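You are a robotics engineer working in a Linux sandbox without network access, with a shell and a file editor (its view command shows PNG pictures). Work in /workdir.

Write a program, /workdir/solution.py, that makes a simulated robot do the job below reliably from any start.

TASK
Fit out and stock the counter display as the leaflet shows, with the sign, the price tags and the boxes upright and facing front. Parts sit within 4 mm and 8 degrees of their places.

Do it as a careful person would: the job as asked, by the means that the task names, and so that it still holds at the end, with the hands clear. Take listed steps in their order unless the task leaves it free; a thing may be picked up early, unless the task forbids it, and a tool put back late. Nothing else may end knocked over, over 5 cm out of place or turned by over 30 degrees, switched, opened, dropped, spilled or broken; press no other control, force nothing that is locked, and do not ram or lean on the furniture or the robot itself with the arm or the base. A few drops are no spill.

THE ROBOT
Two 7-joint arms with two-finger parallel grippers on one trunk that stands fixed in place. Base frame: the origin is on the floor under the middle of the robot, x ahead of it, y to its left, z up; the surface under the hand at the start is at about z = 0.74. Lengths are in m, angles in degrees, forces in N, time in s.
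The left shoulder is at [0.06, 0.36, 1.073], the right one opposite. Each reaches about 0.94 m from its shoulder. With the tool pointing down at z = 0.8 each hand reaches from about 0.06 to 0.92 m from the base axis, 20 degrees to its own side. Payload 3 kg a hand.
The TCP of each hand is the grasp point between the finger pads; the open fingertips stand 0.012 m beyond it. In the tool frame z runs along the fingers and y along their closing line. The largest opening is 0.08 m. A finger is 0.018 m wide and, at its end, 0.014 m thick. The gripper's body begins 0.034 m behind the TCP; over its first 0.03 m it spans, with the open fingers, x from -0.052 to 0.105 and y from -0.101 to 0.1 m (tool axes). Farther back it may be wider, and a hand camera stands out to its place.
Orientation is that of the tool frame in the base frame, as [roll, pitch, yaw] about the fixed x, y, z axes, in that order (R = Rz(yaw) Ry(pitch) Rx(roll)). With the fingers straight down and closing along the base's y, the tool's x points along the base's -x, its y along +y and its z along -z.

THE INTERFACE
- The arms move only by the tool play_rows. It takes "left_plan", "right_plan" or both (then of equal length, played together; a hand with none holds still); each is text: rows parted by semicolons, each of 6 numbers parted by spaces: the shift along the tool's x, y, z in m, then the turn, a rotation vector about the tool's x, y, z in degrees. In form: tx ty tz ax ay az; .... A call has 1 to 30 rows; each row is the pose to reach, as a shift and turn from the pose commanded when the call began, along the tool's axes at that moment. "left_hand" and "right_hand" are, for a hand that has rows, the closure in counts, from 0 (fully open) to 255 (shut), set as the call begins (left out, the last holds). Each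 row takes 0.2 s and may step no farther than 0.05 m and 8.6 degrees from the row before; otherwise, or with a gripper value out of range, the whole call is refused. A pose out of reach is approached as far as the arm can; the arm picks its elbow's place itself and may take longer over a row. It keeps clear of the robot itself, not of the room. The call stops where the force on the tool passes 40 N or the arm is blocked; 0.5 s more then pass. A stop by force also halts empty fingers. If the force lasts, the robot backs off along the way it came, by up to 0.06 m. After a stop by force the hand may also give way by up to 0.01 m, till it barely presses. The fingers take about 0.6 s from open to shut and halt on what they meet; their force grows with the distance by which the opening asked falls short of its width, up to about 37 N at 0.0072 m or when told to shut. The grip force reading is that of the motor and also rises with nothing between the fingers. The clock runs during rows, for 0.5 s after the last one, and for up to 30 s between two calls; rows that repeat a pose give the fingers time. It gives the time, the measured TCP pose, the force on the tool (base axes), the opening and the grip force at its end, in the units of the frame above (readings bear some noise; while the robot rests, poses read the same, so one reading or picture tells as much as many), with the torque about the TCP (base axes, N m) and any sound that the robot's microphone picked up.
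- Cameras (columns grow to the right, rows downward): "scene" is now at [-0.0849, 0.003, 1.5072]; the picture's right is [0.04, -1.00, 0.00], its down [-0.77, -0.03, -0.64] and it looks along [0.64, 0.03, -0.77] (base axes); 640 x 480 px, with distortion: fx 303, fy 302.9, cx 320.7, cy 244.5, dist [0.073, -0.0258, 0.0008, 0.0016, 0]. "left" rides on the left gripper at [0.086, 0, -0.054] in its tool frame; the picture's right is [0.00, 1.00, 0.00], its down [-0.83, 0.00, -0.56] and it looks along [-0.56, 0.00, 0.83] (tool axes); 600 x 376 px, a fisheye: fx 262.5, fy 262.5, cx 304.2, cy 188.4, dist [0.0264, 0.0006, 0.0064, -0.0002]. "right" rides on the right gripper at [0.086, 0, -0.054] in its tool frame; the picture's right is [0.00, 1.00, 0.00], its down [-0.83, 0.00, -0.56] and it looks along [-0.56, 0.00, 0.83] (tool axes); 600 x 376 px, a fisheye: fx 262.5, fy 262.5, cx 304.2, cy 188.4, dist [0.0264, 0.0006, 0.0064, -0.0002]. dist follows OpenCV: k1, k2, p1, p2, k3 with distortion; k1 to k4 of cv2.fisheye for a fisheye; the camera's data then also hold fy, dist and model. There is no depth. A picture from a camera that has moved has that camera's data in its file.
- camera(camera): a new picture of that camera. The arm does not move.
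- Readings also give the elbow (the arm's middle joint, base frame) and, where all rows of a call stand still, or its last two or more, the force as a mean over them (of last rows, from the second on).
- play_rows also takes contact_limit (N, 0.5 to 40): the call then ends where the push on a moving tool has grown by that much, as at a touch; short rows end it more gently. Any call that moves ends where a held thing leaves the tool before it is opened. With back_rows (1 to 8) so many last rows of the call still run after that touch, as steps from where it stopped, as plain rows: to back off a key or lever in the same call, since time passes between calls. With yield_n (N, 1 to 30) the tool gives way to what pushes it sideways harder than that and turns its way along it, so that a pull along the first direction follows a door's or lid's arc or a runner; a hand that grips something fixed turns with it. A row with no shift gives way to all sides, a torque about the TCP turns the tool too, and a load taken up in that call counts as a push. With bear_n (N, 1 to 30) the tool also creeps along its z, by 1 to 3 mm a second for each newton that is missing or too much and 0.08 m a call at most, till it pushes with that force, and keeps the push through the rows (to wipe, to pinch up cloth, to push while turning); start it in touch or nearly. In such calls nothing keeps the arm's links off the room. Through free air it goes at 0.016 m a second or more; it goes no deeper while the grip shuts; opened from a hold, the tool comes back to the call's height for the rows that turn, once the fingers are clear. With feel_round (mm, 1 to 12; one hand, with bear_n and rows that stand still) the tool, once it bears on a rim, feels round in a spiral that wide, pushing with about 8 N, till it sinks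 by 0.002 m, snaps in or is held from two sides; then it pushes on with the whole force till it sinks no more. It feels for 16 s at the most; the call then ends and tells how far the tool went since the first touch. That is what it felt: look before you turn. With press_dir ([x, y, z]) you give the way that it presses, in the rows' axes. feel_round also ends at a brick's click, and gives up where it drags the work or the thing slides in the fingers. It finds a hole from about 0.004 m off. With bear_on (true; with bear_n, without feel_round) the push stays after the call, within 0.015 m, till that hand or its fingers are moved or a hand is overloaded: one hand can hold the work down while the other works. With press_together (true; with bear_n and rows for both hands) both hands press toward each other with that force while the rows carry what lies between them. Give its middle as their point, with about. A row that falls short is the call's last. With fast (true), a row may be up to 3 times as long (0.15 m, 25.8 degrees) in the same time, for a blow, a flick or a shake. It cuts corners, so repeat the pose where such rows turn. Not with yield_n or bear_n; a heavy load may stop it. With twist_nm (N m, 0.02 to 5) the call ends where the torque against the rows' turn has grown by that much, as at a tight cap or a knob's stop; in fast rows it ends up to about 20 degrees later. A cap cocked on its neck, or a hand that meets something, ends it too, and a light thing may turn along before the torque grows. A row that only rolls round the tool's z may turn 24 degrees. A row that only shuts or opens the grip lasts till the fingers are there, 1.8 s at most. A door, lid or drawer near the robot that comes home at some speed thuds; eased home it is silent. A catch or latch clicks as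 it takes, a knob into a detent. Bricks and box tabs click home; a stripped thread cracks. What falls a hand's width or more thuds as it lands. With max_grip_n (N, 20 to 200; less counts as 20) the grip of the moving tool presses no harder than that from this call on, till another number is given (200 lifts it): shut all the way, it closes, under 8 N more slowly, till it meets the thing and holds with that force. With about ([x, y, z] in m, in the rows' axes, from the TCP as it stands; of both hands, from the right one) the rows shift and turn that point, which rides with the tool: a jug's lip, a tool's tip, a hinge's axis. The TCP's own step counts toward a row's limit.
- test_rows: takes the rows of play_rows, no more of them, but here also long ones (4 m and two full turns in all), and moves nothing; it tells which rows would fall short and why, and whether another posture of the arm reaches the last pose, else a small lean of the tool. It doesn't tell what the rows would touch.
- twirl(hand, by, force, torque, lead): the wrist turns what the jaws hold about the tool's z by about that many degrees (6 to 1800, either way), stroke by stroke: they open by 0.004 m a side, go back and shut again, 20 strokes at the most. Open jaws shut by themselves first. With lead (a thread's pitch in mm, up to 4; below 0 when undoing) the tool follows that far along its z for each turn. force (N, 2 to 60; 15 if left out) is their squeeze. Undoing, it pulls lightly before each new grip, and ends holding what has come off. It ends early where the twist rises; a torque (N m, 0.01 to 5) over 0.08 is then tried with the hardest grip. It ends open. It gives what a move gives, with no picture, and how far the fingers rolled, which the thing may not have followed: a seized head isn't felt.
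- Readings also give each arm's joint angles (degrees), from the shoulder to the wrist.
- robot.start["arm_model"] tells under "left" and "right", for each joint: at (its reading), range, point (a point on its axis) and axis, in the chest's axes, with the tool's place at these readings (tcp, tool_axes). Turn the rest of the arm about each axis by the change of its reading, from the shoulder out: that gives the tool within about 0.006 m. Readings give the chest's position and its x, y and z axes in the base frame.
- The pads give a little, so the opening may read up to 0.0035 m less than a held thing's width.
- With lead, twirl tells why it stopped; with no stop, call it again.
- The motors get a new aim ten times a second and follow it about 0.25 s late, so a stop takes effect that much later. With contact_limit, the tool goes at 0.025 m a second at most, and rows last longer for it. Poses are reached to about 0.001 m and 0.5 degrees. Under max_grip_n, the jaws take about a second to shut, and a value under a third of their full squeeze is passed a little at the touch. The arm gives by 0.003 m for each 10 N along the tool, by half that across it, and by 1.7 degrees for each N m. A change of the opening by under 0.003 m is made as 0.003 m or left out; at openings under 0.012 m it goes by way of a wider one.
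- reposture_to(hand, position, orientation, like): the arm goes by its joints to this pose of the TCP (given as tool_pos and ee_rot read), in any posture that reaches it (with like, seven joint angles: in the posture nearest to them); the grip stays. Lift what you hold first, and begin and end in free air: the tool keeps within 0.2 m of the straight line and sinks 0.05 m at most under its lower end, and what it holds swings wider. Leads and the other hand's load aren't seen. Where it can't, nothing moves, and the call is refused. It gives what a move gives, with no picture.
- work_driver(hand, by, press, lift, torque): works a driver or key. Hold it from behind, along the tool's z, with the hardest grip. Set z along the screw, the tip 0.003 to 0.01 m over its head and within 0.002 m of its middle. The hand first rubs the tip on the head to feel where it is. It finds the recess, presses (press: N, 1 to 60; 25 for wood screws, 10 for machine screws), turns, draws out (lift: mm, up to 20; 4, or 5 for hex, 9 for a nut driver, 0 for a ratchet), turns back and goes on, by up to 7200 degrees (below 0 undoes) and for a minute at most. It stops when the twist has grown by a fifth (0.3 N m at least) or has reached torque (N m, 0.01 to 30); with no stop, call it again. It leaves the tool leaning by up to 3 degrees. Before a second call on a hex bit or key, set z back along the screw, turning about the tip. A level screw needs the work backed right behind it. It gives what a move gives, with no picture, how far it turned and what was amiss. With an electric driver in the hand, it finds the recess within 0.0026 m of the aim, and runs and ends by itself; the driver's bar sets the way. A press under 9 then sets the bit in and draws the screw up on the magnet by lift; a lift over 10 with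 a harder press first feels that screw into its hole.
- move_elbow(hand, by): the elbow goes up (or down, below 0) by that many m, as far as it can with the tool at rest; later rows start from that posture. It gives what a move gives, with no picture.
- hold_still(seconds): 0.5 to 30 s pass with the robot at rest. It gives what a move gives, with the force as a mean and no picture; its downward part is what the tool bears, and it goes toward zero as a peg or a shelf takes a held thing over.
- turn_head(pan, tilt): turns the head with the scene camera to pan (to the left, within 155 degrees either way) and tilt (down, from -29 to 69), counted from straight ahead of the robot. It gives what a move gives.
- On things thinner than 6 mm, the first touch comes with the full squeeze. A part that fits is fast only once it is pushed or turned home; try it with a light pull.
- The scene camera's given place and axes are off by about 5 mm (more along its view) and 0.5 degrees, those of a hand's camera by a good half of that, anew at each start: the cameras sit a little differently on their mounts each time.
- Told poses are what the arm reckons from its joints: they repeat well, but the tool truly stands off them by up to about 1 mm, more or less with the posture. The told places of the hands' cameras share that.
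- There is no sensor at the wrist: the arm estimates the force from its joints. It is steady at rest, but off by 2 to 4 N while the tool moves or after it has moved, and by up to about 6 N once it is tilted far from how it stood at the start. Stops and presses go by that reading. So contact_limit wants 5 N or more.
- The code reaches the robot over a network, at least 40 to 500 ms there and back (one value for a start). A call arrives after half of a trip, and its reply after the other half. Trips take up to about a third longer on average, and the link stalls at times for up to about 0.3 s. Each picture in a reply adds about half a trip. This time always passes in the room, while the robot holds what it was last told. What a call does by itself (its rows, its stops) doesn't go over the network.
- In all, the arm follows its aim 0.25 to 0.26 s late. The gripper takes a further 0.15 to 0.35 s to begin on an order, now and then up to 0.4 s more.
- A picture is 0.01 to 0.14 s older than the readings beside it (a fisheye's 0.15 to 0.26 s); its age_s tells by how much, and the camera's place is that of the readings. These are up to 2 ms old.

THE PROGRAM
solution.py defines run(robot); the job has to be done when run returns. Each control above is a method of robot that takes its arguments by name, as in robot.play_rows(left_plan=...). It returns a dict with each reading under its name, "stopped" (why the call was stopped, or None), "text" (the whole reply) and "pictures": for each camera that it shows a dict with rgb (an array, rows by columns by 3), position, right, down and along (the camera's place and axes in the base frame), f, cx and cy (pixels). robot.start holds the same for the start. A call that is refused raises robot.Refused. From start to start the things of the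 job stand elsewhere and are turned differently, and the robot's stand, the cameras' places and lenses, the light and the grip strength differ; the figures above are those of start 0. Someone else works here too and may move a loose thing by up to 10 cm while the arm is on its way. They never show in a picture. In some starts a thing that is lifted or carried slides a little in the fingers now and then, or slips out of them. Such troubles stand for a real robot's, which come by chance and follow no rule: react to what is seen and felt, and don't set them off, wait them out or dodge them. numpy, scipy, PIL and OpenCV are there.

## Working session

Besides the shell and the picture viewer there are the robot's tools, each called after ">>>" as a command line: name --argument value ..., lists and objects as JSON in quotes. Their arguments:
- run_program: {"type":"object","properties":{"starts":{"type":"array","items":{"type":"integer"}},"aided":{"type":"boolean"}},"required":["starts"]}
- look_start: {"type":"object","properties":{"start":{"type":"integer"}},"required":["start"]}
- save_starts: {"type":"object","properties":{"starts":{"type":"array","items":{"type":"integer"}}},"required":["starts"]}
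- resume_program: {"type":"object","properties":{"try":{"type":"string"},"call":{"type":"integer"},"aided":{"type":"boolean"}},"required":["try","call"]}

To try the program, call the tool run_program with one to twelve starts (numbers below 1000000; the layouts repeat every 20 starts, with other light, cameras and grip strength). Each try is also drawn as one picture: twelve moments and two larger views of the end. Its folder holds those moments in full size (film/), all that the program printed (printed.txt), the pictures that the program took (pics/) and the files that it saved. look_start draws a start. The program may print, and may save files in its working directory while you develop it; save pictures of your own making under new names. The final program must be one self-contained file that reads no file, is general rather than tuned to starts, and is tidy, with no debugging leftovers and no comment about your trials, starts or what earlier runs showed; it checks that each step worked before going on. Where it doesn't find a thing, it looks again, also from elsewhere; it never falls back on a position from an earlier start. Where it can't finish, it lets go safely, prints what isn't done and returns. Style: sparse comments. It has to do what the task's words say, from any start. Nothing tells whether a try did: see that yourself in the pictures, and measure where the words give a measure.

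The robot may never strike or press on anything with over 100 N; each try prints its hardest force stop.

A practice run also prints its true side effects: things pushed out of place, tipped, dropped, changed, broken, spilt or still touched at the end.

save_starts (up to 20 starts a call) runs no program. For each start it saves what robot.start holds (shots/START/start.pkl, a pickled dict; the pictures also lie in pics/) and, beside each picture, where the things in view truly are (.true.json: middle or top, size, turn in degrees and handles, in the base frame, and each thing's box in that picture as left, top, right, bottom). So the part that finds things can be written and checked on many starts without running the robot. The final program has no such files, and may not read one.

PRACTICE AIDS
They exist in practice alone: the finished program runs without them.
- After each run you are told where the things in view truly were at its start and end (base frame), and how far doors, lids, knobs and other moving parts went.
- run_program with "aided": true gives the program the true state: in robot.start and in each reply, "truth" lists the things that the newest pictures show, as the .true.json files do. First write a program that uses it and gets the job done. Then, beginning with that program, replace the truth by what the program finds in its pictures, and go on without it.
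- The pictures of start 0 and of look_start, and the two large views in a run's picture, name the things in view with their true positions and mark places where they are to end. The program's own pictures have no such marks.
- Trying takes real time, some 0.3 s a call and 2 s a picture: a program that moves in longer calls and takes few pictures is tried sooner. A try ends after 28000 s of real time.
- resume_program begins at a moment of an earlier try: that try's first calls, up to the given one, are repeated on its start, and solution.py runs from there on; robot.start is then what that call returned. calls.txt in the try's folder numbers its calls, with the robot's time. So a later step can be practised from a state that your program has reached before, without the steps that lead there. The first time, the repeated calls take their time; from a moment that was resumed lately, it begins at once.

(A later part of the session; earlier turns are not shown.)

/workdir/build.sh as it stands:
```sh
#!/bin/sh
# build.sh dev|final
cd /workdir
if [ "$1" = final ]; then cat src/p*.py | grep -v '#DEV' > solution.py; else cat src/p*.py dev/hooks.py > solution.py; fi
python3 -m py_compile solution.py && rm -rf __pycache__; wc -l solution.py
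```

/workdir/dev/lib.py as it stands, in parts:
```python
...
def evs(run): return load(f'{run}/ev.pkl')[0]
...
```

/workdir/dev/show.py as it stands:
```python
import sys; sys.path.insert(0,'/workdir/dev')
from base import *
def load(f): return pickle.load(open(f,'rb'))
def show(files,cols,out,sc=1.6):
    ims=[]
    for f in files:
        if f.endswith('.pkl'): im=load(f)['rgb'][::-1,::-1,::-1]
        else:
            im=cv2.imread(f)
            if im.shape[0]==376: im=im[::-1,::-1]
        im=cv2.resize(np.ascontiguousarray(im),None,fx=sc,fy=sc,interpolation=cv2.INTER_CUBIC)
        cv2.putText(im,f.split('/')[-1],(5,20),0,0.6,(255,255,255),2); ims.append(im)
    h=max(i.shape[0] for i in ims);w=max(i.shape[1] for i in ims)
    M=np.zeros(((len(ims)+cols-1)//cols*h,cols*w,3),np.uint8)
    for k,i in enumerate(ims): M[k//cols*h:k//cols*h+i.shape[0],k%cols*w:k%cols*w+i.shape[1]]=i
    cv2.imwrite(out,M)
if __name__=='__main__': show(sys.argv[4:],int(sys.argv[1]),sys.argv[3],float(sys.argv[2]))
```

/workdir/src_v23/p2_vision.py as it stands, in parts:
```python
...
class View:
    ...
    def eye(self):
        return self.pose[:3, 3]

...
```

```bash
cd /workdir && grep FINAL runs/051_*/log.txt | cut -c1-260; python3 dev/anom.py '051_*' | grep -v ' scan ' | grep -v 'down p' | grep -E '^==|note|hunt|shown|again' | cut -c1-200; head -60 runs/051_start232/log.txt | cut -c1-200
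```

```text
runs/051_start230/log.txt:FINAL 2 unseen; silver roll, back [-2.7 0.6 0.3]; silver roll, front [-0.6 -1.4 0.3]
runs/051_start231/log.txt:FINAL 2 unseen; top box, back [2.3 -0.8 0.2]; sign [0.9 -0.2 1.1]
runs/051_start232/log.txt:FINAL 2 unseen; box, front [0.7 -1.8 0.2]; silver roll, front [-0.5 -1.8 0.3]
runs/051_start233/log.txt:FINAL 2 unseen; silver roll, front [-2.2 0.1 0.3]; top box, back [2.0 0.5 0.2]
runs/051_start235/log.txt:FINAL 2 unseen; silver roll, top [-2.1 -0.2 -0.6]; red tag [-1.6 -1.2 -0.6]
runs/051_start236/log.txt:FINAL 2 unseen; sign [1.2 -0.1 1.1]; silver roll, front [0.6 -1.4 0.3]
runs/051_start237/log.txt:FINAL 2 unseen; box, front [2.4 -2.3 0.2]; top box, front [1.3 -1.4 0.2]
runs/051_start238/log.txt:FINAL 2 unseen; red tag [-1.7 -1.1 -0.7]; silver roll, front [-1.4 -1.5 0.3]
runs/051_start240/log.txt:FINAL 2 unseen; silver roll, top [3.0 0.2 0.3]; top box, back [2.6 -0.4 0.2]
runs/051_start247/log.txt:FINAL 2 unseen; silver roll, back [-2.2 1.5 0.4]; sign [1.7 -0.3 1.2]
runs/051_start248/log.txt:FINAL 2 unseen; sign [1.2 2.3 1.2]; red tag [-1.0 -1.3 -0.6]
runs/051_start254/log.txt:FINAL 2 unseen; box, front [1.0 -2.4 0.1]; silver roll, front [-1.2 -1.3 0.2]
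== 051_start230
  shown p17 #67 sup1.00 [-3.1 0.0 -17.5 -0.0 0.3 0.0] e1.00 true[0.7 0.9 -0.2] y0 t0 th0 n80
  note p140 #683 off [1.8 3.7 0.7 -0.0 -0.0 -1.0] true[1.8 4.1 0.2] y-1 t0
  note p140 #683 STRAIGHTEN [0.0 -3.8 -0.0 0.0 0.0 1.0]
  note p141 #696 off [1.6 3.2 0.1 -0.0 -0.3 -0.9] true[1.9 2.1 0.2] y-0 t0
  note p141 #696 STRAIGHTEN [0.0 -3.2 -0.0 0.0 0.0 0.9]
== 051_start231
  note p77 #374 ORIENT (0, 0) [1 -1 0 0 -3 -3 0 0]
  note p81 #387 ORIENT (0, 0) [1 -1 0 0 -3 -3 0 0]
  note p141 #676 STRAIGHTEN [0.0 0.4 -0.0 0.0 0.0 0.1]
== 051_start232
  note p16 #54 CARRY stopped in row 8 (left hand): the held thing left the tool
  note p92 #447 ORIENT (0, 0) [0 -1 0 0 -4 -3 0 0]
== 051_start233
== 051_start235
== 051_start236
== 051_start237
  note p78 #377 ORIENT (0, 0) [0 -1 0 0 -4 -4 0 0]
== 051_start238
  note p32 #141 off [1.6 -1.9 1.7 2.0 0.1 -0.0] true[1.6 -2.8 1.1] y-1 t2
  again p139 #676 sup0.78 [0.1 6.2 0.7 0.0 0.4 0.6] e0.79 true[0.3 -0.8 -0.6] y-0 t0
  note p139 #676 off [2.1 6.7 0.8 -0.0 -0.0 0.5] true[2.4 6.0 0.2] y0 t0
  note p139 #676 STRAIGHTEN [0.0 -6.7 -0.0 0.0 0.0 -0.5]
  note p140 #689 off [1.8 2.9 0.1 0.0 -0.3 0.1] true[2.6 2.0 0.2] y0 t0
  note p140 #689 STRAIGHTEN [0.0 -2.9 -0.0 0.0 0.0 -0.1]
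== 051_start240
== 051_start247
  note p49 #252 off [-2.4 1.6 -0.0 0.0 0.0 -0.2] true[-2.3 1.6 -0.6] y-1 t0
  note p62 #332 ORIENT (0, 0) [1 -1 0 0 -3 -3 0 0]
== 051_start248
  note p56 #280 off [-3.2 -0.5 0.1 0.0 -0.0 -0.8] true[-0.3 -0.6 -0.6] y-0 t0
  note p59 #296 ORIENT (0, 0) [1 -1 0 0 -3 -3 0 0]
== 051_start254
  note p138 #688 STRAIGHTEN [0.0 -2.6 -0.0 0.0 0.0 0.3]
  note p140 #702 STRAIGHTEN [0.0 -2.4 -0.0 0.0 0.0 -0.1]
   #3 reposture_to right [-46.0, -34.7, 0.7, 140.2, 0.5, 74.5, -45.3]
   #4 hold_still right [-45.9, -34.7, 0.7, 140.2, 0.4, 74.5, -45.2]
   #8 reposture_to left [31.0, -11.4, 1.1, 133.1, -15.0, 50.1, 61.1]
   #9 hold_still right [-45.9, -34.7, 0.7, 140.2, 0.4, 74.5, -45.2]
   #19 reposture_to right [45.1, 35.0, 0.2, 62.8, -0.5, 81.9, 40.4]
   #20 hold_still right [45.1, 35.0, 0.3, 62.8, -0.6, 81.9, 40.5]
  calibrated p7 #25 0.75 [649.1 175.2 739.7] -86.8 ([0.65, 0.175, 0.797], -87.0)
  survey p12 #36 20 red; red[-2.7 87.4 0.2] y4 ; red[0.7 -1.0 0.2] y0 ; gre; gre; gre; sil[-1.3 0.2 0.2] y0 ; sil[-0.9 0.1 0.2] y0 ; sil[-0.6 0.3 0.2] y0 ; box[-0.4 0.2 -0.3] y-0; box[-0.2 0.2 -0.3] y
upper divider: l c1.5 s1 cam-1 ln0 rl0 rel[0 0] t=82
  pre p13 #38 sup0.92 [-3.1 3.2 -0.0 -0.0 0.1 0.8] e0.96 true[0.2 0.1 0.1] y0 t0
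  again p14 #41 sup0.93 [-3.1 3.4 0.1 0.0 0.1 0.7] e0.95 true[0.3 -0.0 -0.1] y0 t0
  near p15 #48 sup1.00 [-0.0 -0.1 0.0 0.0 0.0 0.1] e1.00 true[0.3 0.1 -0.1] y0 t0
  gripped p16 #53 op3.6 F[-0.8 1.1 -0.5] true[0.3 -0.1 -0.2] y0 t0 d[0.0 -0.0 0.0 -0.0 0.0 -0.0]
   #54 STOP stopped in row 8 (left hand): the held thing left the tool; the commanded pose is now the measured one
  note p16 #54 CARRY stopped in row 8 (left hand): the held thing left the tool; the commanded pose is now the measured one
   #55 hold_still right [-18.4, -37.5, -21.2, 139.7, -13.3, 76.2, -32.3]
   #62 reposture_to left [-46.0, -35.1, 0.9, 140.4, 0.3, 74.4, -45.2]
   #63 hold_still right [-18.4, -37.5, -21.2, 139.7, -13.3, 76.2, -32.3]
  hunt p19 #70 sup0.91 [0.0 -0.0 0.0 -0.0 0.0 -0.0] e0.85 true[0.1 0.7 -3.1] y0 t0 th0 n259
  note p19 #70 SETBACK stopped in row 8 (left hand): the held thing left the tool; the commanded pose is now the measured one
   #72 reposture_to left [21.4, -23.7, 0.6, 152.2, 0.1, 51.4, 21.6]
   #73 hold_still right [-19.2, -37.4, -20.6, 139.5, -12.8, 76.2, -33.0]
  pre p20 #74 sup0.93 [0.3 0.0 -0.1 -0.0 -0.0 0.1] e0.97 true[0.4 -0.8 0.2] y0 t0
   #76 reposture_to left [-46.0, -34.5, 0.9, 140.1, 0.4, 74.7, -45.5]
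   #77 hold_still right [-19.2, -37.4, -20.6, 139.5, -12.8, 76.2, -33.0]
  pre p21 #79 sup1.00 [-0.6 -0.4 -0.1 0.0 -0.1 -0.4] e1.00 true[0.8 0.5 0.1] y0 t0
   #83 reposture_to left [56.9, 14.1, 1.3, 128.2, -0.7, 37.5, 33.6]
   #84 hold_still right [-19.1, -37.8, -20.6, 139.9, -13.0, 76.3, -32.5]
  pre p22 #85 sup0.99 [0.6 -0.2 0.0 -0.0 0.0 -0.6] e0.98 true[-0.4 0.1 0.0] y0 t0
  pre p23 #87 sup1.00 [0.3 0.4 -0.1 -0.0 -0.1 -0.5] e1.00 true[-0.3 -1.2 0.1] y1 t0
   #89 reposture_to left [-45.9, -34.7, 1.0, 140.0, 0.6, 74.5, -45.5]
   #90 hold_still right [-19.1, -37.8, -20.6, 139.7, -13.0, 76.4, -32.5]
   #93 reposture_to right [60.6, 17.1, -0.5, 115.1, 0.3, 47.2, 59.9]
   #94 hold_still right [60.6, 17.2, -0.5, 115.1, 0.3, 47.2, 59.9]
  pre p24 #95 sup0.99 [-0.2 -0.8 -0.1 -0.0 0.1 0.1] e0.97 true[0.2 0.5 0.1] y0 t0
   #98 reposture_to right [-46.1, -34.6, 1.0, 139.9, 0.7, 74.7, -45.4]
   #99 hold_still right [-46.0, -34.7, 1.0, 140.0, 0.6, 74.7, -45.4]
  pre p25 #101 sup0.95 [0.2 -0.3 0.0 0.0 0.0 0.4] e1.00 true[-0.5 -0.2 -0.0] y0 t0
   #103 reposture_to left [-2.8, -13.9, 0.5, 160.3, 0.2, 33.7, -2.7]
   #104 hold_still right [-46.0, -34.7, 0.9, 140.0, 0.6, 74.7, -45.4]
  pre p26 #105 sup1.00 [-0.2 -0.0 -0.1 0.0 -0.0 0.0] e1.00 true[-0.3 -0.2 0.1] y0 t0
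upper divider: l c1.4 s-1 cam+1 ln-0 rl0 rel[0 0] t=240
  pre p27 #107 sup0.99 [0.3 -0.4 -0.0 0.0 -0.0 -0.1] e0.98 true[-0.6 0.2 0.2] y0 t0
  near p28 #113 sup1.00 [0.3 0.1 0.0 -0.0 0.0 -0.0] e1.00 true[-1.0 0.1 0.2] y0 t0
  gripped p29 #119 op3.6 F[0.9 1.9 0.3] true[-0.7 -0.4 0.2] y0 t0 d[-0.0 -0.0 0.0 -0.0 0.0 0.0]
  watch p30 #122 op3.6 F[0.0 1.4 -0.7] true[-1.1 0.3 0.4] y-0 t0 d[-0.0 0.1 -0.0 0.0 0.0 -0.2]
  sight p30 #122 sup0.59/816 [0.6 1.6 1.0 -0.1]
  down p30 #127 short0.3 F[0.8 1.9 0.8]  q[10 36 6 94 -5 50 -159]
  watch p31 #128 op3.6 F[0.8 1.9 0.8] true[-0.9 -0.3 0.5] y-0 t0 d[-0.3 0.1 -0.0 0.0 0.0 -0.2]
  sight p31 #128 sup0.61/972 [0.2 -0.4 -1.1 0.1]
  down p31 #132 short3.6 F[-4.2 1.2 7.1]  q[10 38 6 94 -5 48 -159]
  post p32 #137 sup1.00 [-0.6 0.2 -0.1 0.0 0.1 -0.1] e1.00 true[0.7 -0.5 0.8] y-0 t0
  note p32 #137 off [-0.7 0.3 -0.1 0.0 0.1 -0.1] true[0.1 -0.2 0.7] y-0 t0
lower divider: r c1.0 s-1 cam-1 ln0 rl0 rel[-0 0] t=300
   #141 reposture_to right [46.7, -3.9, 2.7, 148.9, 0.3, 34.9, -40.4]
   #142 hold_still right [46.7, -3.9, 2.7, 148.9, 0.3, 34.9, -40.4]
  pre p33 #143 sup1.00 [-0.7 -0.5 -0.1 -0.0 -0.2 -0.3] e1.00 true[1.5 1.0 0.2] y1 t0
  near p34 #149 sup1.00 [-0.0 -0.1 0.0 0.0 -0.0 0.2] e1.00 true[1.5 1.0 0.2] y0 t0
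  gripped p35 #155 op3.6 F[-0.6 -0.9 -0.1] true[1.5 1.0 0.2] y1 t0 d[0.0 -0.0 0.0 -0.0 -0.0 0.0]
  watch p36 #158 op3.6 F[-0.5 -1.5 0.8] true[-0.1 0.2 0.5] y-0 t0 d[-0.4 -0.1 0.0 -0.1 0.0 0.1]
```

```bash
cd /workdir && grep -n -A25 'green tag: ' runs/047_start207/log.txt | grep -v reposture | grep -v hold_still | head -70 | cut -c1-220; cat runs/047_start207/printed.txt | head -20; cat dev/resume.py; cat tmp/x5.py
```

```text
74:green tag: l c5.2 s8 cam+1 ln17 rl0 rel[0 -0] t=403
77-  pre p38 #190 sup0.97 [-0.4 0.2 -0.1 -0.0 -0.1 0.4] e1.00 true[1.5 0.1 0.1] y-0 t0
78-  near p39 #196 sup0.93 [0.1 -0.6 -0.0 -0.0 -0.0 -0.2] e1.00 true[1.4 0.7 0.1] y0 t0
79-  gripped p40 #202 op2.5 F[-0.5 -0.3 1.3] true[1.5 -0.0 0.0] y-0 t0 d[-0.0 -0.0 0.0 -0.0 0.0 -0.0]
80-   #204 STOP stopped in row 7 (left hand): the held thing left the tool; the commanded pose is now the measured one
81-  note p40 #204 CARRY stopped in row 7 (left hand): the held thing left the tool; the commanded pose is now the measured one
91-  hunt p43 #226 sup0.52 [0.0 0.0 0.0 -0.0 -0.0 -0.0] e0.24 true[7.3 -5.5 -1.3] y-90 t90 th92 n46
92-  note p44 #229 scan green tag [0.4  0.13 0.78]
93-  note p45 #231 scan green tag [0.4  0.13 0.78]
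94-  note p46 #233 scan green tag [0.4  0.13 0.78]
99-  note p48 #242 scan green tag [ 0.61 -0.36  0.78]
green tag: stopped in row 7 (left hand): the held thing left the tool; the commanded pose is now the measured one
Stopping: the green tag was not found
Not done: green tag; white tag; red tag; box, back; box, front; top box, back; top box, front; green roll, back; green roll, front; green roll, top; red roll, back; red roll, front; silver roll, back; silver roll, front; red roll, top; silver roll, top
"""python3 dev/resume.py TEST.py RUN:CALL [RUN:CALL ...] -> solution.py that goes on from those moments (practice only)"""
import sys,base64,zlib,subprocess
exec(open('/workdir/dev/lib.py').read())
states=[]
for a in sys.argv[2:]:
    name,call=a.split(':'); call=int(call); run='/workdir/runs/'+name; n=name.split('start')[1]
    E,R=load(run+'/ev.pkl'); e=[e for e in E if e['call']<=call][-1]
    nxt=[x for x in E if x['call']>call]
    if nxt and nxt[0]['what'] in ('grasp','note','post','pre'): e=nxt[0]
    st=load(f'/workdir/shots/{n}/start.pkl'); st={k:v for k,v in st.items()}
    st['pictures']={h:{**p,'rgb':np.full((376,600,3),128,np.uint8)} for h,p in st['pictures'].items() if h!='scene'}
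    rd={}
    for r in R:
        if r[0]<=call: rd.update(r[3])
    first=[x for x in E if x['what']=='grasp'][0]
    states.append(dict(start=st,t=rd['t'],reading=rd,display=e['display'],mounts=e['mounts'],whites=e['whites'],things=e['things'],first=first['things'],place=[x['place'] for x in E if x['what']=='grasp' and x['call']<=call][-1],tool=rd['left_tool_pos']+rd['right_tool_pos']))
blob=base64.b64encode(zlib.compress(pickle.dumps(states))).decode()
subprocess.run(['/workdir/build.sh','dev'])
open('/workdir/solution.py','a').write('''

import base64, zlib
STATES = pickle.loads(zlib.decompress(base64.b64decode(%r)))
KINDS = {k.name: k for k in [DIVIDER, SIGN, BOX, GREEN, RED, SILVER, *TAGS.values()]}
def restore(robot):
    s = min(STATES, key=lambda s: abs(s['t'] - robot.start['t']) + 100 * norm(np.array(s['tool']) - (robot.start['left_tool_pos'] + robot.start['right_tool_pos'])))
    robot.start = {**s['start'], **s['reading'], **{k: v for k, v in robot.start.items() if k != 'pictures'}, 'arm_model': s['start']['arm_model'], 'chest position': s['start']['chest position'], 'chest axes': s['start']['chest axes']}
    job = Job(robot); room = job.room; job.body.mounts, job.body.whites, room.display = s['mounts'], s['whites'], s['display']
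    room.things = [Thing(KINDS[k], p) for k, p in s['things']]
    room.rack = [x for k, p in s['first'] if KINDS[k].form == 'plate' for x in holder(Thing(KINDS[k], p))]
    job.emptied = [Thing(KINDS[k], p) for k, p in s['first'] if not any(norm(t.pose[:3, 3] - p[:3, 3]) < 0.01 for t in room.things)]
    for place in job.steps:
        if place.name == s['place']: break
        job.done[place.name] = min((t for t in room.things if t.kind == place.kind), key=lambda t: norm((t.pose - room.display @ place.pose)[:3, 3]))
    return job, s
def place_of(job, name): return [p for p in job.steps if p.name == name][0]
def true_err(job, name):
    p = place_of(job, name); return vs_truth(p.kind, job.room.display @ p.pose)
'''%blob+open(sys.argv[1]).read()+'''
def run(robot):
    try: spy = Spy(robot); job, s = restore(spy); test(job, s, spy)
    except Exception: log(traceback.format_exc()); print(traceback.format_exc()[-900:])
    pickle.dump((EV, REC), open('ev.pkl', 'wb'))
''')
def test(job, s, spy):
    for name in ('silver roll, back', 'silver roll, front', 'red roll, top', 'silver roll, top'):
        job.fulfil(place_of(job, name)); log(true_err(job, name))
```

```bash
cd /workdir && cat dev/hooks.py dev/lib.py tmp/t57.py tmp/show.py build.sh
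```

```text
# ================= dev hooks
import pickle, time, traceback
LOG = open('log.txt', 'w'); REC = []; STATE = {'n': 0, 'truth': None, 'pic': None, 'calls': 0}
NAMES = {'sign': 'header sign', 'divider': 'shelf divider', 'box': 'mini cling film box', 'silver roll': 'mini cling film roll', 'red roll': 'snack bag roll'}
def log(*a): LOG.write(' '.join(str(x) for x in a) + '\n'); LOG.flush()
def fmt(v, d=1): return '[' + ' '.join('%.*f' % (d, x) for x in v) + ']'
UN = np.array([MM] * 3 + [DEG] * 3)
def vs_truth(kind, pose):
    name = NAMES.get(kind.name, kind.name.replace(' tag', ' price tag'))
    c = [t for t in STATE['truth'] or [] if t['name'] == name]
    if not c: return ''
    t = min(c, key=lambda t: norm(np.array(t['centre']) - pose[:3, 3])); e = apply(inv(level(pose)), t['centre']) / MM
    if norm(e) > 130: return ''
    return 'true%s y%.0f t%s' % (fmt(e), (t['yaw'] - heading(pose) + 90) % 180 - 90, t['tilt'])
class Spy:
    def __init__(s, r): s.r = r; s.start = r.start; s.Refused = r.Refused; STATE['truth'] = r.start.get('truth')
    def __getattr__(s, name):
        f = getattr(s.r, name)
        def call(**kw):
            STATE['calls'] += 1
            try: r = f(**kw)
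            except s.r.Refused as e: log('REFUSED', name, e); raise
            if r.get('truth'): STATE['truth'] = r['truth']
            if name == 'camera':
                STATE['n'] += 1; p = dict(r['pictures'][kw['camera']]); ok, png = cv2.imencode('.png', p.pop('rgb')); p['png'] = png
                p['state'] = {k: v for k, v in {**(REC[-1][3] if REC else s.start), **r}.items() if k not in ('pictures', 'text', 'arm_model')}; p['camera'] = kw['camera']
                pickle.dump(p, open('p%03d.pkl' % STATE['n'], 'wb'))
            elif name != 'test_rows':
                h = kw.get('hand') or ('left' if 'left_plan' in kw else 'right')
                REC.append((STATE['calls'], name, {k: v for k, v in kw.items()}, {k: v for k, v in r.items() if k != 'pictures'}))
                if name not in ('play_rows', 'turn_head'): log('   #%d' % STATE['calls'], name, h, r.get(h + '_joint angles'))
                if r['stopped'] and 'contact_limit' not in kw: log('   #%d STOP' % STATE['calls'], r['stopped'][:250])
                extra = [l for l in r['text'].split('\n') if 'sound' in l.lower() or 'heard' in l.lower()]
                if extra: log('   #%d' % STATE['calls'], extra)
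            return r
        return call
EV = []
def dev(what, room, *a):
    b = room.body; n = STATE['n']; ev = dict(what=what, pic=n, call=STATE['calls'], mounts=dict(b.mounts), whites=dict(b.whites), display=room.display,
        things=[(t.kind.name, t.pose.copy()) for t in room.things], truth=STATE['truth'])
    for x in a:
        if isinstance(x, Thing): ev['kind'] = x.kind.name; ev['pose'] = x.pose.copy(); ev['index'] = room.things.index(x) if x in room.things else None
        elif isinstance(x, Fit): ev['fit'] = tuple(x)
        elif isinstance(x, np.ndarray) and x.shape == (4, 4): ev['grip'] = x.copy()
    if what == 'measure' and room.on_display(a[1].pose): what = ev['what'] = 'post'
    elif what == 'measure': what = ev['what'] = 'pre'
    EV.append(ev); pre = '  %s p%d #%d' % (what, n, STATE['calls'])
    if what == 'calibrated':
        t = [t for t in STATE['truth'] or [] if t['name'] == 'counter display']
        log(pre, '%.2f' % a[0].support, fmt(a[0].pose[:3, 3] / MM), '%.1f' % heading(a[0].pose), t and (t[0]['centre'], t[0]['yaw']))
    elif what == 'survey': log(pre, len(room.things), '; '.join(t.kind.name[:3] + vs_truth(t.kind, t.pose)[4:-3] for t in room.things))
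    elif what == 'grasp':
        g = a[1]; z = g.grip[:3, 2]; ev['grasp'] = tuple(g._replace(thing=room.things.index(g.thing))); ev['place'] = a[0].name
        log('%s: %s c%.1f s%.0f cam%+d ln%.0f rl%.0f rel%s t=%.0f' % (a[0].name, g.hand[0], g.cost, g.grip[0, 3] / MM, np.sign(g.grip[0, 0]), np.arcsin(z[0]) / DEG, np.arctan2(z[1], -z[2]) / DEG, fmt(offset(room.display @ a[0].pose, g.release)[1:3] / MM, 0), b.reading['t']))
    elif what in ('pre', 'post', 'again', 'near', 'shown', 'hunt'):
        v, t, f = a; log(pre, 'sup%.2f' % f.support, fmt(offset(t.pose, f.pose) / UN), 'e%.2f' % f.ends, vs_truth(t.kind, f.pose), *['th%.0f n%d' % (np.arctan2(f.pose[2, 1], f.pose[2, 2]) / DEG, f.count)] * bool(t.kind.form == 'plate' and (t.toppled or what in ('hunt', 'shown'))))
    elif what in ('gripped', 'watch'):
        v, t, g = a[:3]; h = v.hand; T = b.tool(h) @ inv(g)
        if what == 'gripped': STATE['g0'] = g.copy()
        log(pre, 'op%.1f' % (b.opening(h) / MM), 'F' + fmt(b.reading[h + '_ft_force']), vs_truth(t.kind, T), 'd' + fmt(offset(inv(STATE['g0']), inv(g)) / UN))
    elif what == 'slide': log(pre, 'm%.2f' % a[1], fmt((offset(np.eye(4), a[0]) / UN)[[0, 2, 4]]))
    elif what == 'sight': log(pre, 'sup%.2f/%d' % (a[0].support, a[0].count), fmt((offset(room.display, a[0].pose) / UN)[[0, 1, 2, 5]]))
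    elif what == 'down': log(pre, 'short%.1f' % (a[2] / MM), 'F' + fmt(b.reading[a[0] + '_ft_force']), (b.reading['stopped'] or '')[:30], 'q' + fmt(b.reading[a[0] + '_joint angles'], 0))
    elif what == 'note': log(pre, *[x for x in a if isinstance(x, (str, int, float))])
def final(spy):
    if not STATE['truth']: return
    spy.turn_head(pan=0, tilt=50); spy.camera(camera='scene'); TT = STATE['truth']; D = EV[-1]['display'].copy(); worst = []
    td = [t for t in TT if t['name'] == 'counter display']
    if td: D[:2, 3] = td[0]['centre'][:2]
    for p in leaflet_steps():
        name = NAMES.get(p.kind.name, p.kind.name.replace(' tag', ' price tag')); S = D @ p.pose; c = [t for t in TT if t['name'] == name]
        if p.kind == GREEN: continue
        e = min([apply(inv(S), t['centre']) / MM for t in c] or [np.full(3, 99.)], key=norm); worst.append((norm(e), p.name, fmt(e)))
    worst.sort(reverse=True); log('FINAL', sum(w[0] > 30 for w in worst), 'unseen;', '; '.join('%s %s' % w[1:] for w in [w for w in worst if w[0] < 30][:2]))
_run = run
def run(robot):
    t0 = time.time()
    try: spy = Spy(robot); _run(spy); final(spy)
    except Exception: log(traceback.format_exc()); print(traceback.format_exc()[-600:])
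    pickle.dump((EV, REC), open('ev.pkl', 'wb')); log('real %.0f s cpu %.0f' % (time.time() - t0, time.process_time()))
import sys,pickle,glob,time
for f in sorted(glob.glob('/workdir/src/p*.py')): exec(compile(open(f).read(),f,'exec'))
np.set_printoptions(precision=2,suppress=True,linewidth=170)
def load(f): return pickle.load(open(f,'rb'))
def tpose(t): return shift(*t['centre'])@turn('z',t['yaw'])
def tool_of(st,h): return frame(st[h+'_tool_pos'],Rotation.from_euler('xyz',st[h+'_ee_rot'],degrees=True).as_matrix())
def hand_of(name): return 'right' if name in('red','green','dr0','dr1','dr2','rackr') else 'left'
def dview(n,name,mounts=None):
    p=load(f'/workdir/data/{n}/{name}.pkl')
    if name=='scene': return View(p)
    h=hand_of(name); return View(p,mounts[h] if mounts else np.eye(4),None,h,p['state'][h+'_opening'])
KN={'header sign':SIGN,'shelf divider':DIVIDER,'mini cling film box':BOX,'mini cling film roll':SILVER,'snack bag roll':RED,**{c+' price tag':k for c,k in TAGS.items()}}
def truth(n): return load(f'/workdir/data/{n}/start.pkl')['truth']
def tdisp(TT):
    t=[t for t in TT if t['name']=='counter display'][0]; T=tpose(t); T[2,3]=TABLE; return T
def draw(v,solids,blockers=(),sc=2,creases=(0,1,2),flip=True,col=(0,0,255),im=None):
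    if im is None:
        im=(np.clip(v.rgb*(0.6+0.4*v.usable[...,None])*190,0,255)).astype(np.uint8)[:,:,::-1]
        im=cv2.resize(im,None,fx=sc,fy=sc,interpolation=cv2.INTER_CUBIC)
    for s in solids:
        P=outline(s,v.eye,creases)[0]
        if len(P):
            for u in (v.project(P[~hidden(P,v.eye,blockers)])+0.5)*sc-0.5:
                if abs(u).max()<5000: cv2.circle(im,(int(round(u[0])),int(round(u[1]))),1,col,-1)
    return np.ascontiguousarray(im[::-1,::-1]) if flip and v.fisheye else im
def tile(ims,cols,out='/workdir/tmp/a.png'):
    h=max(i.shape[0] for i in ims);w=max(i.shape[1] for i in ims)
    M=np.zeros(((len(ims)+cols-1)//cols*h,cols*w,3),np.uint8)
    for k,i in enumerate(ims): M[k//cols*h:k//cols*h+i.shape[0],k%cols*w:k%cols*w+i.shape[1]]=i
    cv2.imwrite(out,M)
def crop(v,solids,P,w=60,h=40,sc=5,more=()):
    im=draw(v,solids,sc=sc,flip=False); im=draw(v,more,sc=sc,flip=False,col=(0,255,0),im=im); u=v.project(np.array([P]))[0]*sc
    im=np.pad(im,((900,900),(900,900),(0,0))); x,y=int(u[0])+900,int(u[1])+900
    return np.ascontiguousarray(im[y-h*sc:y+h*sc,x-w*sc:x+w*sc][::-1,::-1])
def rview(run,n,ev=None):
    p=load(f'{run}/p{n:03d}.pkl'); p['rgb']=cv2.imdecode(p['png'],1); h=p['camera']
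    if h=='scene': return View(p)
    st=p['state']
    if h+'_tool_pos' not in st: st=[r for r in load(f'{run}/ev.pkl')[1] if r[0]<=ev['call']][-1][3]
    return View(p,ev['mounts'][h] if ev else np.eye(4),ev['whites'].get(h) if ev else None,h,st[h+'_opening'])
KINDS={k.name:k for k in [DIVIDER,SIGN,BOX,GREEN,RED,SILVER,*TAGS.values()]}
def evs(run): return load(f'{run}/ev.pkl')[0]
NAMES = {'sign': 'header sign', 'divider': 'shelf divider', 'box': 'mini cling film box', 'silver roll': 'mini cling film roll', 'red roll': 'snack bag roll'}
def true_of(e,pose,lim=0.02):
    name=NAMES.get(e['kind'],e['kind'].replace(' tag',' price tag'))
    c=[t for t in e['truth'] or [] if t['name']==name and norm(np.array(t['centre'])-pose[:3,3])<lim]
    return c[0] if c else None
def world(e,skip=True):
    ths=[Thing(KINDS[k],p) for i,(k,p) in enumerate(e['things']) if not(skip and i==e.get('index'))]
    return placed(e['display'],DISPLAY)+[t.solid for t in ths]
RUNS=sorted(glob.glob('/workdir/runs/01[01]_*'))
import os
def rawview(run,n,mounts,whites,R,call):
    p=load(f"{run}/p{n:03d}.pkl"); p['rgb']=cv2.imdecode(p['png'],1); h=p['camera']; st=p['state']
    if h=='scene': return View(p)
    if h+'_tool_pos' not in st: st=[r for r in R if r[0]<=call][-1][3]
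    v=View(p,mounts[h],whites.get(h),h,st[h+'_opening']); v.reading=tool_of(st,h); return v
def recal(run,E,R):
    if not os.path.exists(run+'/recal.pkl'):
        e=E[0]; vs=[rawview(run,n,{h:np.eye(4) for h in HANDS},e['whites'],R,3) for n in range(2,8)]
        f,m=calibrate(vs,e['fit'][0],[Thing(KINDS[k],p).solid for k,p in e['things']]); pickle.dump((f.pose,m),open(run+'/recal.pkl','wb'))
    return load(run+'/recal.pkl')
def each(whats,form=None,runs=None):
    for run in runs or RUNS:
        E,R=load(run+'/ev.pkl'); old=run.split('/')[-1]<'012'
        if old: disp,mounts=recal(run,E,R)
        for e in E:
            if e['what'] in whats and (form is None or KINDS[e['kind']].form in form):
                if old: e['mounts'],e['display']=mounts,disp
                e['run']=run; e['R']=R; e['E']=E
                yield e,rawview(run,e['pic'],e['mounts'],e['whites'],R,e['call'])
exec(open('/workdir/dev/lib.py').read())
def job_at(run,pic,shot):
    E,R=load('/workdir/runs/'+run+'/ev.pkl'); e=[e for e in E if e['what']=='grasp' and e['pic']>=pic][0]
    st=load(f'/workdir/shots/{shot}/start.pkl')
    class Rb: start=st; Refused=KeyError
    job=Job(Rb); room=job.room; room.display=e['display']; room.things=[Thing(KINDS[k],p) for k,p in e['things']]
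    first=[x for x in E if x['what']=='grasp'][0]
    job.emptied=[Thing(KINDS[k],p) for k,p in first['things'] if not any(norm(t.pose[:3,3]-p[:3,3])<0.01 for t in room.things)]
    for place in job.steps:
        if place.name==e['place']: break
        job.done[place.name]=min((t for t in room.things if t.kind==place.kind),key=lambda t:norm((t.pose-room.display@place.pose)[:3,3]))
    return job,place
def show(job,place):
    try: g,via=job.plan(place)
    except Setback as s: print(place.name,s); return
    z=g.grip[:3,2]; zp=g.pick[:3,2]
    print('%s: %s c%.1f s%.0f cam%+d ln%.0f rl%.0f pickrl%.0f wide%.0f rel%s thing%s'%(place.name,g.hand[0],g.cost,g.grip[0,3]/MM,np.sign(g.grip[0,0]),np.arcsin(z[0])/DEG,np.arctan2(z[1],-z[2])/DEG,np.arctan2(zp[1],-zp[2])/DEG,g.wide/MM,(offset(job.room.display@place.pose,g.release)[:3]/MM).round(),g.thing.pose[:2,3].round(3)))
    return g,via
if __name__=='__main__' and len(sys.argv)==1:
    for run,pic,shot in (('047_start168',84,8),('047_start168',90,8),('047_start168',96,8),('047_start194',100,14),('029_start105',113,5),('047_start187',108,7)):
        job,place=job_at(run,pic,shot)
        for a in job.body.arms.values(): a.squeeze=19.3
        show(job,place)
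    for gap in (11,5,0):
        job,place=job_at('047_start188',140,8); S=[t for t in job.room.things if t.kind==SILVER]
        job.room.things.remove(S[0]); S[2].pose=S[1].pose@shift(y=(46+gap)*MM); print(gap,end=' '); show(job,place)
exec(open('/workdir/dev/lib.py').read())
run='/workdir/runs/'+sys.argv[1]; E=evs(run); ims=[]
for n in map(int,sys.argv[3:]):
    e=min(E,key=lambda e:abs(e['pic']-n)+0.1*(e['pic']>n))
    v=rview(run,n,e); im=draw(v,[],sc=1.2); cv2.putText(im,str(n),(5,25),0,0.9,(255,255,255),2); ims.append(im)
tile(ims,int(sys.argv[2]))
#!/bin/sh
# build.sh dev|final
cd /workdir
if [ "$1" = final ]; then cat src/p*.py | grep -v '#DEV' > solution.py; else cat src/p*.py dev/hooks.py > solution.py; fi
python3 -m py_compile solution.py && rm -rf __pycache__; wc -l solution.py
```

```bash
cd /workdir && python3 tmp/show.py 047_start207 2 41 42 43 44 && python3 - <<'E'
exec(open('/workdir/dev/lib.py').read())
E=evs('/workdir/runs/047_start207')
e=[e for e in E if e['what']=='hunt'][0]
print([t for t in e['truth'] if 'green' in t['name']])
print(e['pose'])
for e in E:
    if e['what'] in('grasp','gripped','note','hunt') and 185<e['call']<230: print(e['what'],e['call'],e.get('pose',np.eye(4))[:3,3])
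E
```

```text
[{'name': 'green price tag', 'centre': [0.446, 0.139, 0.741], 'size': [0.072, 0.003, 0.058], 'yaw': 180.0, 'tilt': 90, 'foot_top_z': [0.74, 0.743]}]
[[-0.   -0.03 -1.    0.45]
 [-1.   -0.02  0.    0.15]
 [-0.02  1.   -0.03  0.74]
 [ 0.    0.    0.    1.  ]]
note 186 [0. 0. 0.]
grasp 186 [0. 0. 0.]
gripped 202 [0.3  0.18 0.78]
note 204 [0. 0. 0.]
hunt 226 [0.45 0.15 0.74]
note 229 [0. 0. 0.]
```

View /workdir/tmp/a.png

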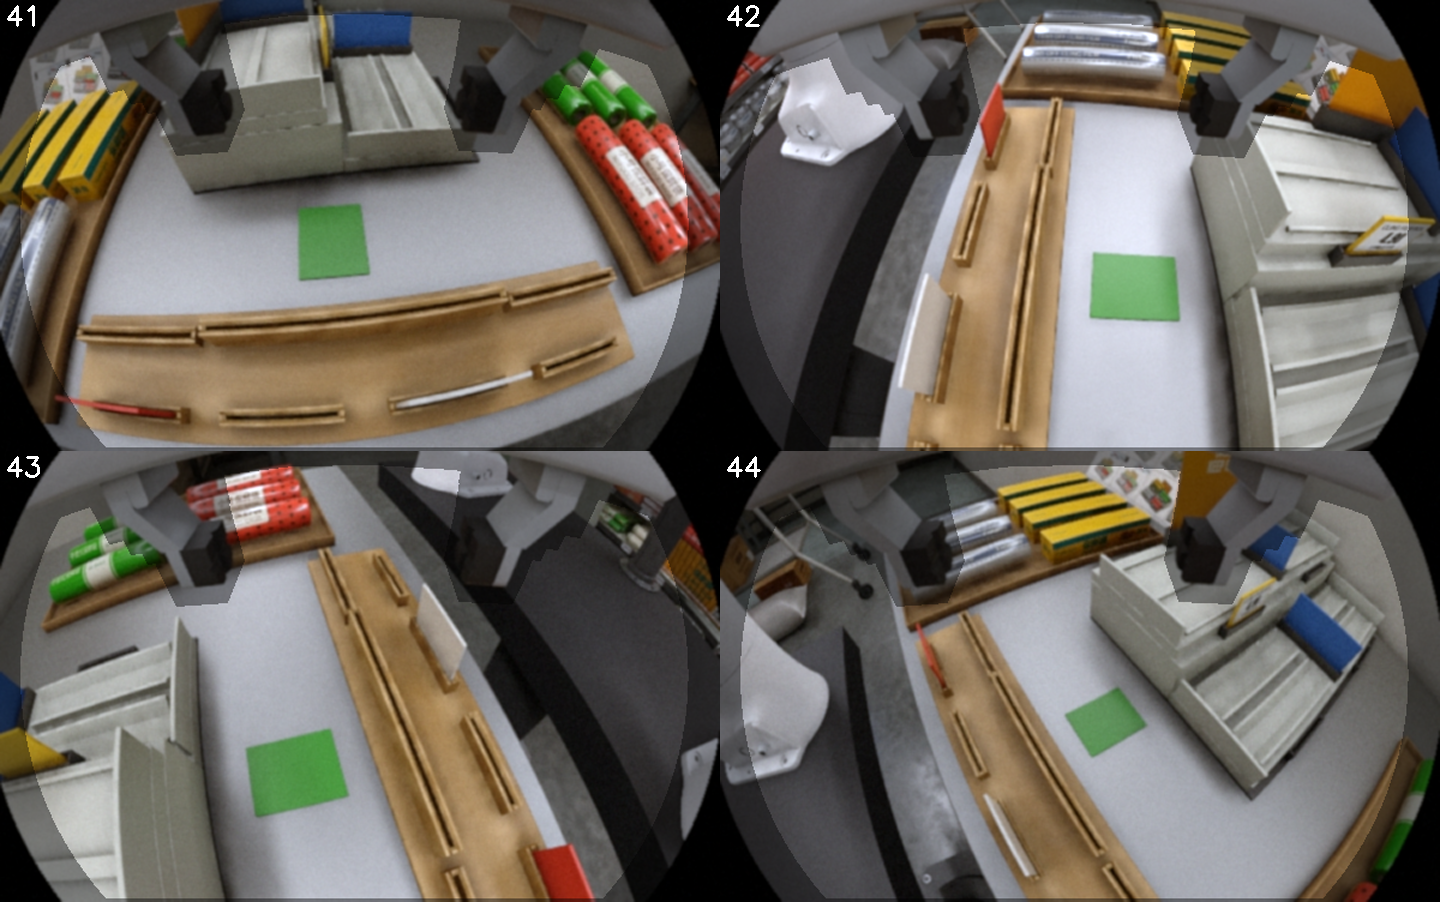

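```bash
cd /workdir && cat tmp/t40.py; python3 tmp/t40.py '05[01]_*'; python3 tmp/t40.py '04[67]_*'
```

```text
exec(open('/workdir/dev/lib.py').read())
import collections
S=collections.defaultdict(list)
for run in sorted(sum([glob.glob('runs/'+a) for a in sys.argv[1:]],[])):
    E,R=load(run+'/ev.pkl')
    if 'Stopping' in open(run+'/printed.txt').read(): continue
    TTs=[e['truth'] for e in E if e['truth']]+[r[3].get('truth') for r in R[-3:] if r[3].get('truth')]
    D=E[-1]['display'].copy(); td=[t for t in TTs[-1] if t['name']=='counter display']
    if td: D[:2,3]=td[0]['centre'][:2]
    for p in leaflet_steps():
        if p.kind==GREEN: continue
        name=NAMES.get(p.kind.name,p.kind.name.replace(' tag',' price tag')); G=D@p.pose
        for TT in TTs[::-1]:
            c=[apply(inv(G),t['centre'])/MM for t in TT if t['name']==name]; c=[e for e in c if norm(e)<15]
            if c: S[p.name].append((c[0],run[-2:])); break
for k,v in S.items():
    e=np.array([x[0] for x in v]); n=norm(e,axis=1); o=np.argsort(-n)[:3]
    print('%-20s n%2d mean%s sd%s'%(k,len(e),e.mean(0).round(1),e.std(0).round(1)),' '.join('%s:%.1f'%(v[i][1],n[i]) for i in o))
upper divider        n24 mean[-0.2 -0.2  0.7] sd[0.6 0.5 0.1] 24:1.5 54:1.4 34:1.4
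lower divider        n24 mean[-0.1  0.2  0.3] sd[0.7 0.4 0.1] 24:1.2 40:1.2 20:1.2
sign                 n24 mean[ 1.  -0.2  1.1] sd[0.5 0.8 0.1] 48:2.9 26:2.8 20:2.2
yellow tag           n24 mean[-0.1 -0.4  0.1] sd[0.5 0.4 0.1] 27:1.2 32:1.1 22:1.1
green tag            n24 mean[ 0.1 -0.6  0.1] sd[0.6 0.4 0.1] 26:1.6 22:1.6 21:1.4
white tag            n24 mean[-0.6 -0.4 -0.7] sd[0.8 0.5 0.1] 35:1.8 25:1.8 37:1.8
red tag              n24 mean[-0.3 -0.9 -0.7] sd[0.8 0.4 0.1] 38:2.1 28:2.1 35:2.1
box, back            n24 mean[ 0.4 -0.1  0.2] sd[0.7 0.9 0.1] 38:2.9 33:2.1 37:1.7
box, front           n24 mean[ 0.5 -0.5  0.2] sd[0.8 0.8 0.1] 37:3.3 54:2.6 26:2.1
top box, back        n24 mean[ 0.9 -0.   0.2] sd[0.9 0.9 0.1] 26:3.1 40:2.6 31:2.4
top box, front       n24 mean[0.1 0.  0.2] sd[0.9 1.  0.1] 20:2.5 47:2.0 24:2.0
red roll, back       n17 mean[0.  0.3 0.3] sd[0.7 0.5 0.1] 26:1.8 21:1.2 20:1.2
silver roll, back    n24 mean[-0.2  0.7  0.3] sd[1.1 0.5 0.1] 30:2.8 47:2.7 40:2.1
silver roll, front   n24 mean[-0.2 -1.   0.3] sd[0.8 0.4 0.1] 33:2.3 38:2.1 32:1.9
silver roll, top     n24 mean[-0.  -0.2 -0.2] sd[1.1 0.4 0.5] 40:3.1 35:2.2 20:2.1
red roll, front      n 4 mean[-0.2 -0.9  0.3] sd[0.7 0.6 0.1] 28:2.0 29:1.5 24:0.9
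red roll, top        n 3 mean[ 0.2 -0.7 -0.6] sd[0.3 0.3 0. ] 48:1.2 32:1.0 35:0.9
upper divider        n21 mean[-0.3 -0.3  0.7] sd[0.6 0.5 0.1] 54:2.0 87:1.5 74:1.4
lower divider        n21 mean[-0.  -0.1  0.3] sd[0.7 0.5 0.1] 87:2.0 60:1.2 00:1.2
sign                 n21 mean[ 1.1 -0.3  1.1] sd[0.5 1.1 0.1] 58:3.0 67:2.8 08:2.7
yellow tag           n21 mean[ 0.1 -0.3  0.1] sd[0.7 0.4 0.1] 67:1.7 63:1.6 57:1.4
green tag            n21 mean[-0.1 -0.6  0.1] sd[0.8 0.5 0.1] 54:2.2 87:1.9 67:1.8
white tag            n21 mean[-0.2 -0.5 -0.7] sd[0.8 0.5 0.1] 94:1.9 87:1.9 54:1.7
red tag              n21 mean[-0.1 -0.7 -0.7] sd[0.8 0.6 0.1] 87:2.1 54:2.1 94:1.8
box, back            n21 mean[0.6 0.3 0.2] sd[0.7 1.  0.1] 59:2.7 80:2.6 50:2.3
box, front           n21 mean[0.5 0.  0.2] sd[1.  0.9 0.1] 60:2.6 58:2.5 67:2.2
top box, back        n21 mean[0.9 0.1 0.2] sd[0.7 0.7 0.1] 74:2.1 08:2.0 53:2.0
top box, front       n21 mean[ 0.2 -0.2  0.2] sd[0.8 1.4 0.1] 87:3.3 08:2.9 60:2.8
red roll, back       n16 mean[-0.   0.2  0.3] sd[0.8 0.4 0.1] 57:1.8 00:1.6 59:1.1
silver roll, back    n21 mean[0.2 0.7 0.3] sd[1.2 0.4 0.1] 87:2.8 00:2.1 60:2.1
silver roll, front   n21 mean[-0.  -1.   0.3] sd[0.8 0.4 0.1] 52:2.4 50:2.2 59:1.8
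silver roll, top     n21 mean[ 0.2 -0.2 -0.1] sd[1.1 0.4 0.5] 67:2.7 59:2.5 60:2.2
red roll, front      n 2 mean[ 0.9 -1.4  0.5] sd[1.1 0.  0.1] 08:2.5 51:1.6
red roll, top        n 3 mean[-0.6 -0.3  0.1] sd[0.8 0.1 0.5] 58:1.3 99:1.3 52:0.9
```

```bash
cd /workdir && grep -H -E 'left the tool|fingers are empty' runs/0[2-5]*/printed.txt | sed 's/runs.//; s/.printed.txt//' | cut -c1-60 | sort -t_ -k2,2 | uniq | head -70
```

```text
029_start103:red tag: stopped in row 12 (right hand): the he
037_start114:box, front: stopped in row 5 (left hand): the h
041_start131:white tag: stopped in row 5 (left hand): the he
041_start133:box, back: stopped in row 5 (left hand): the he
046_start153:box, back: stopped in row 7 (left hand): the he
046_start154:top box, front: stopped in row 7 (left hand): t
046_start159:top box, back: stopped in row 5 (left hand): th
047_start168:green roll, top: stopped in row 15 (left hand):
047_start188:top box, front: stopped in row 5 (left hand): t
047_start188:top box, front: stopped in row 6 (left hand): t
047_start194:box, back: stopped in row 5 (left hand): the he
047_start207:green tag: stopped in row 7 (left hand): the he
051_start232:upper divider: stopped in row 8 (left hand): th
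024_start83:white tag: stopped in row 5 (left hand): the hel
024_start93:box, front: stopped in row 4 (left hand): the he
024_start99:box, front: stopped in row 8 (left hand): the he
```

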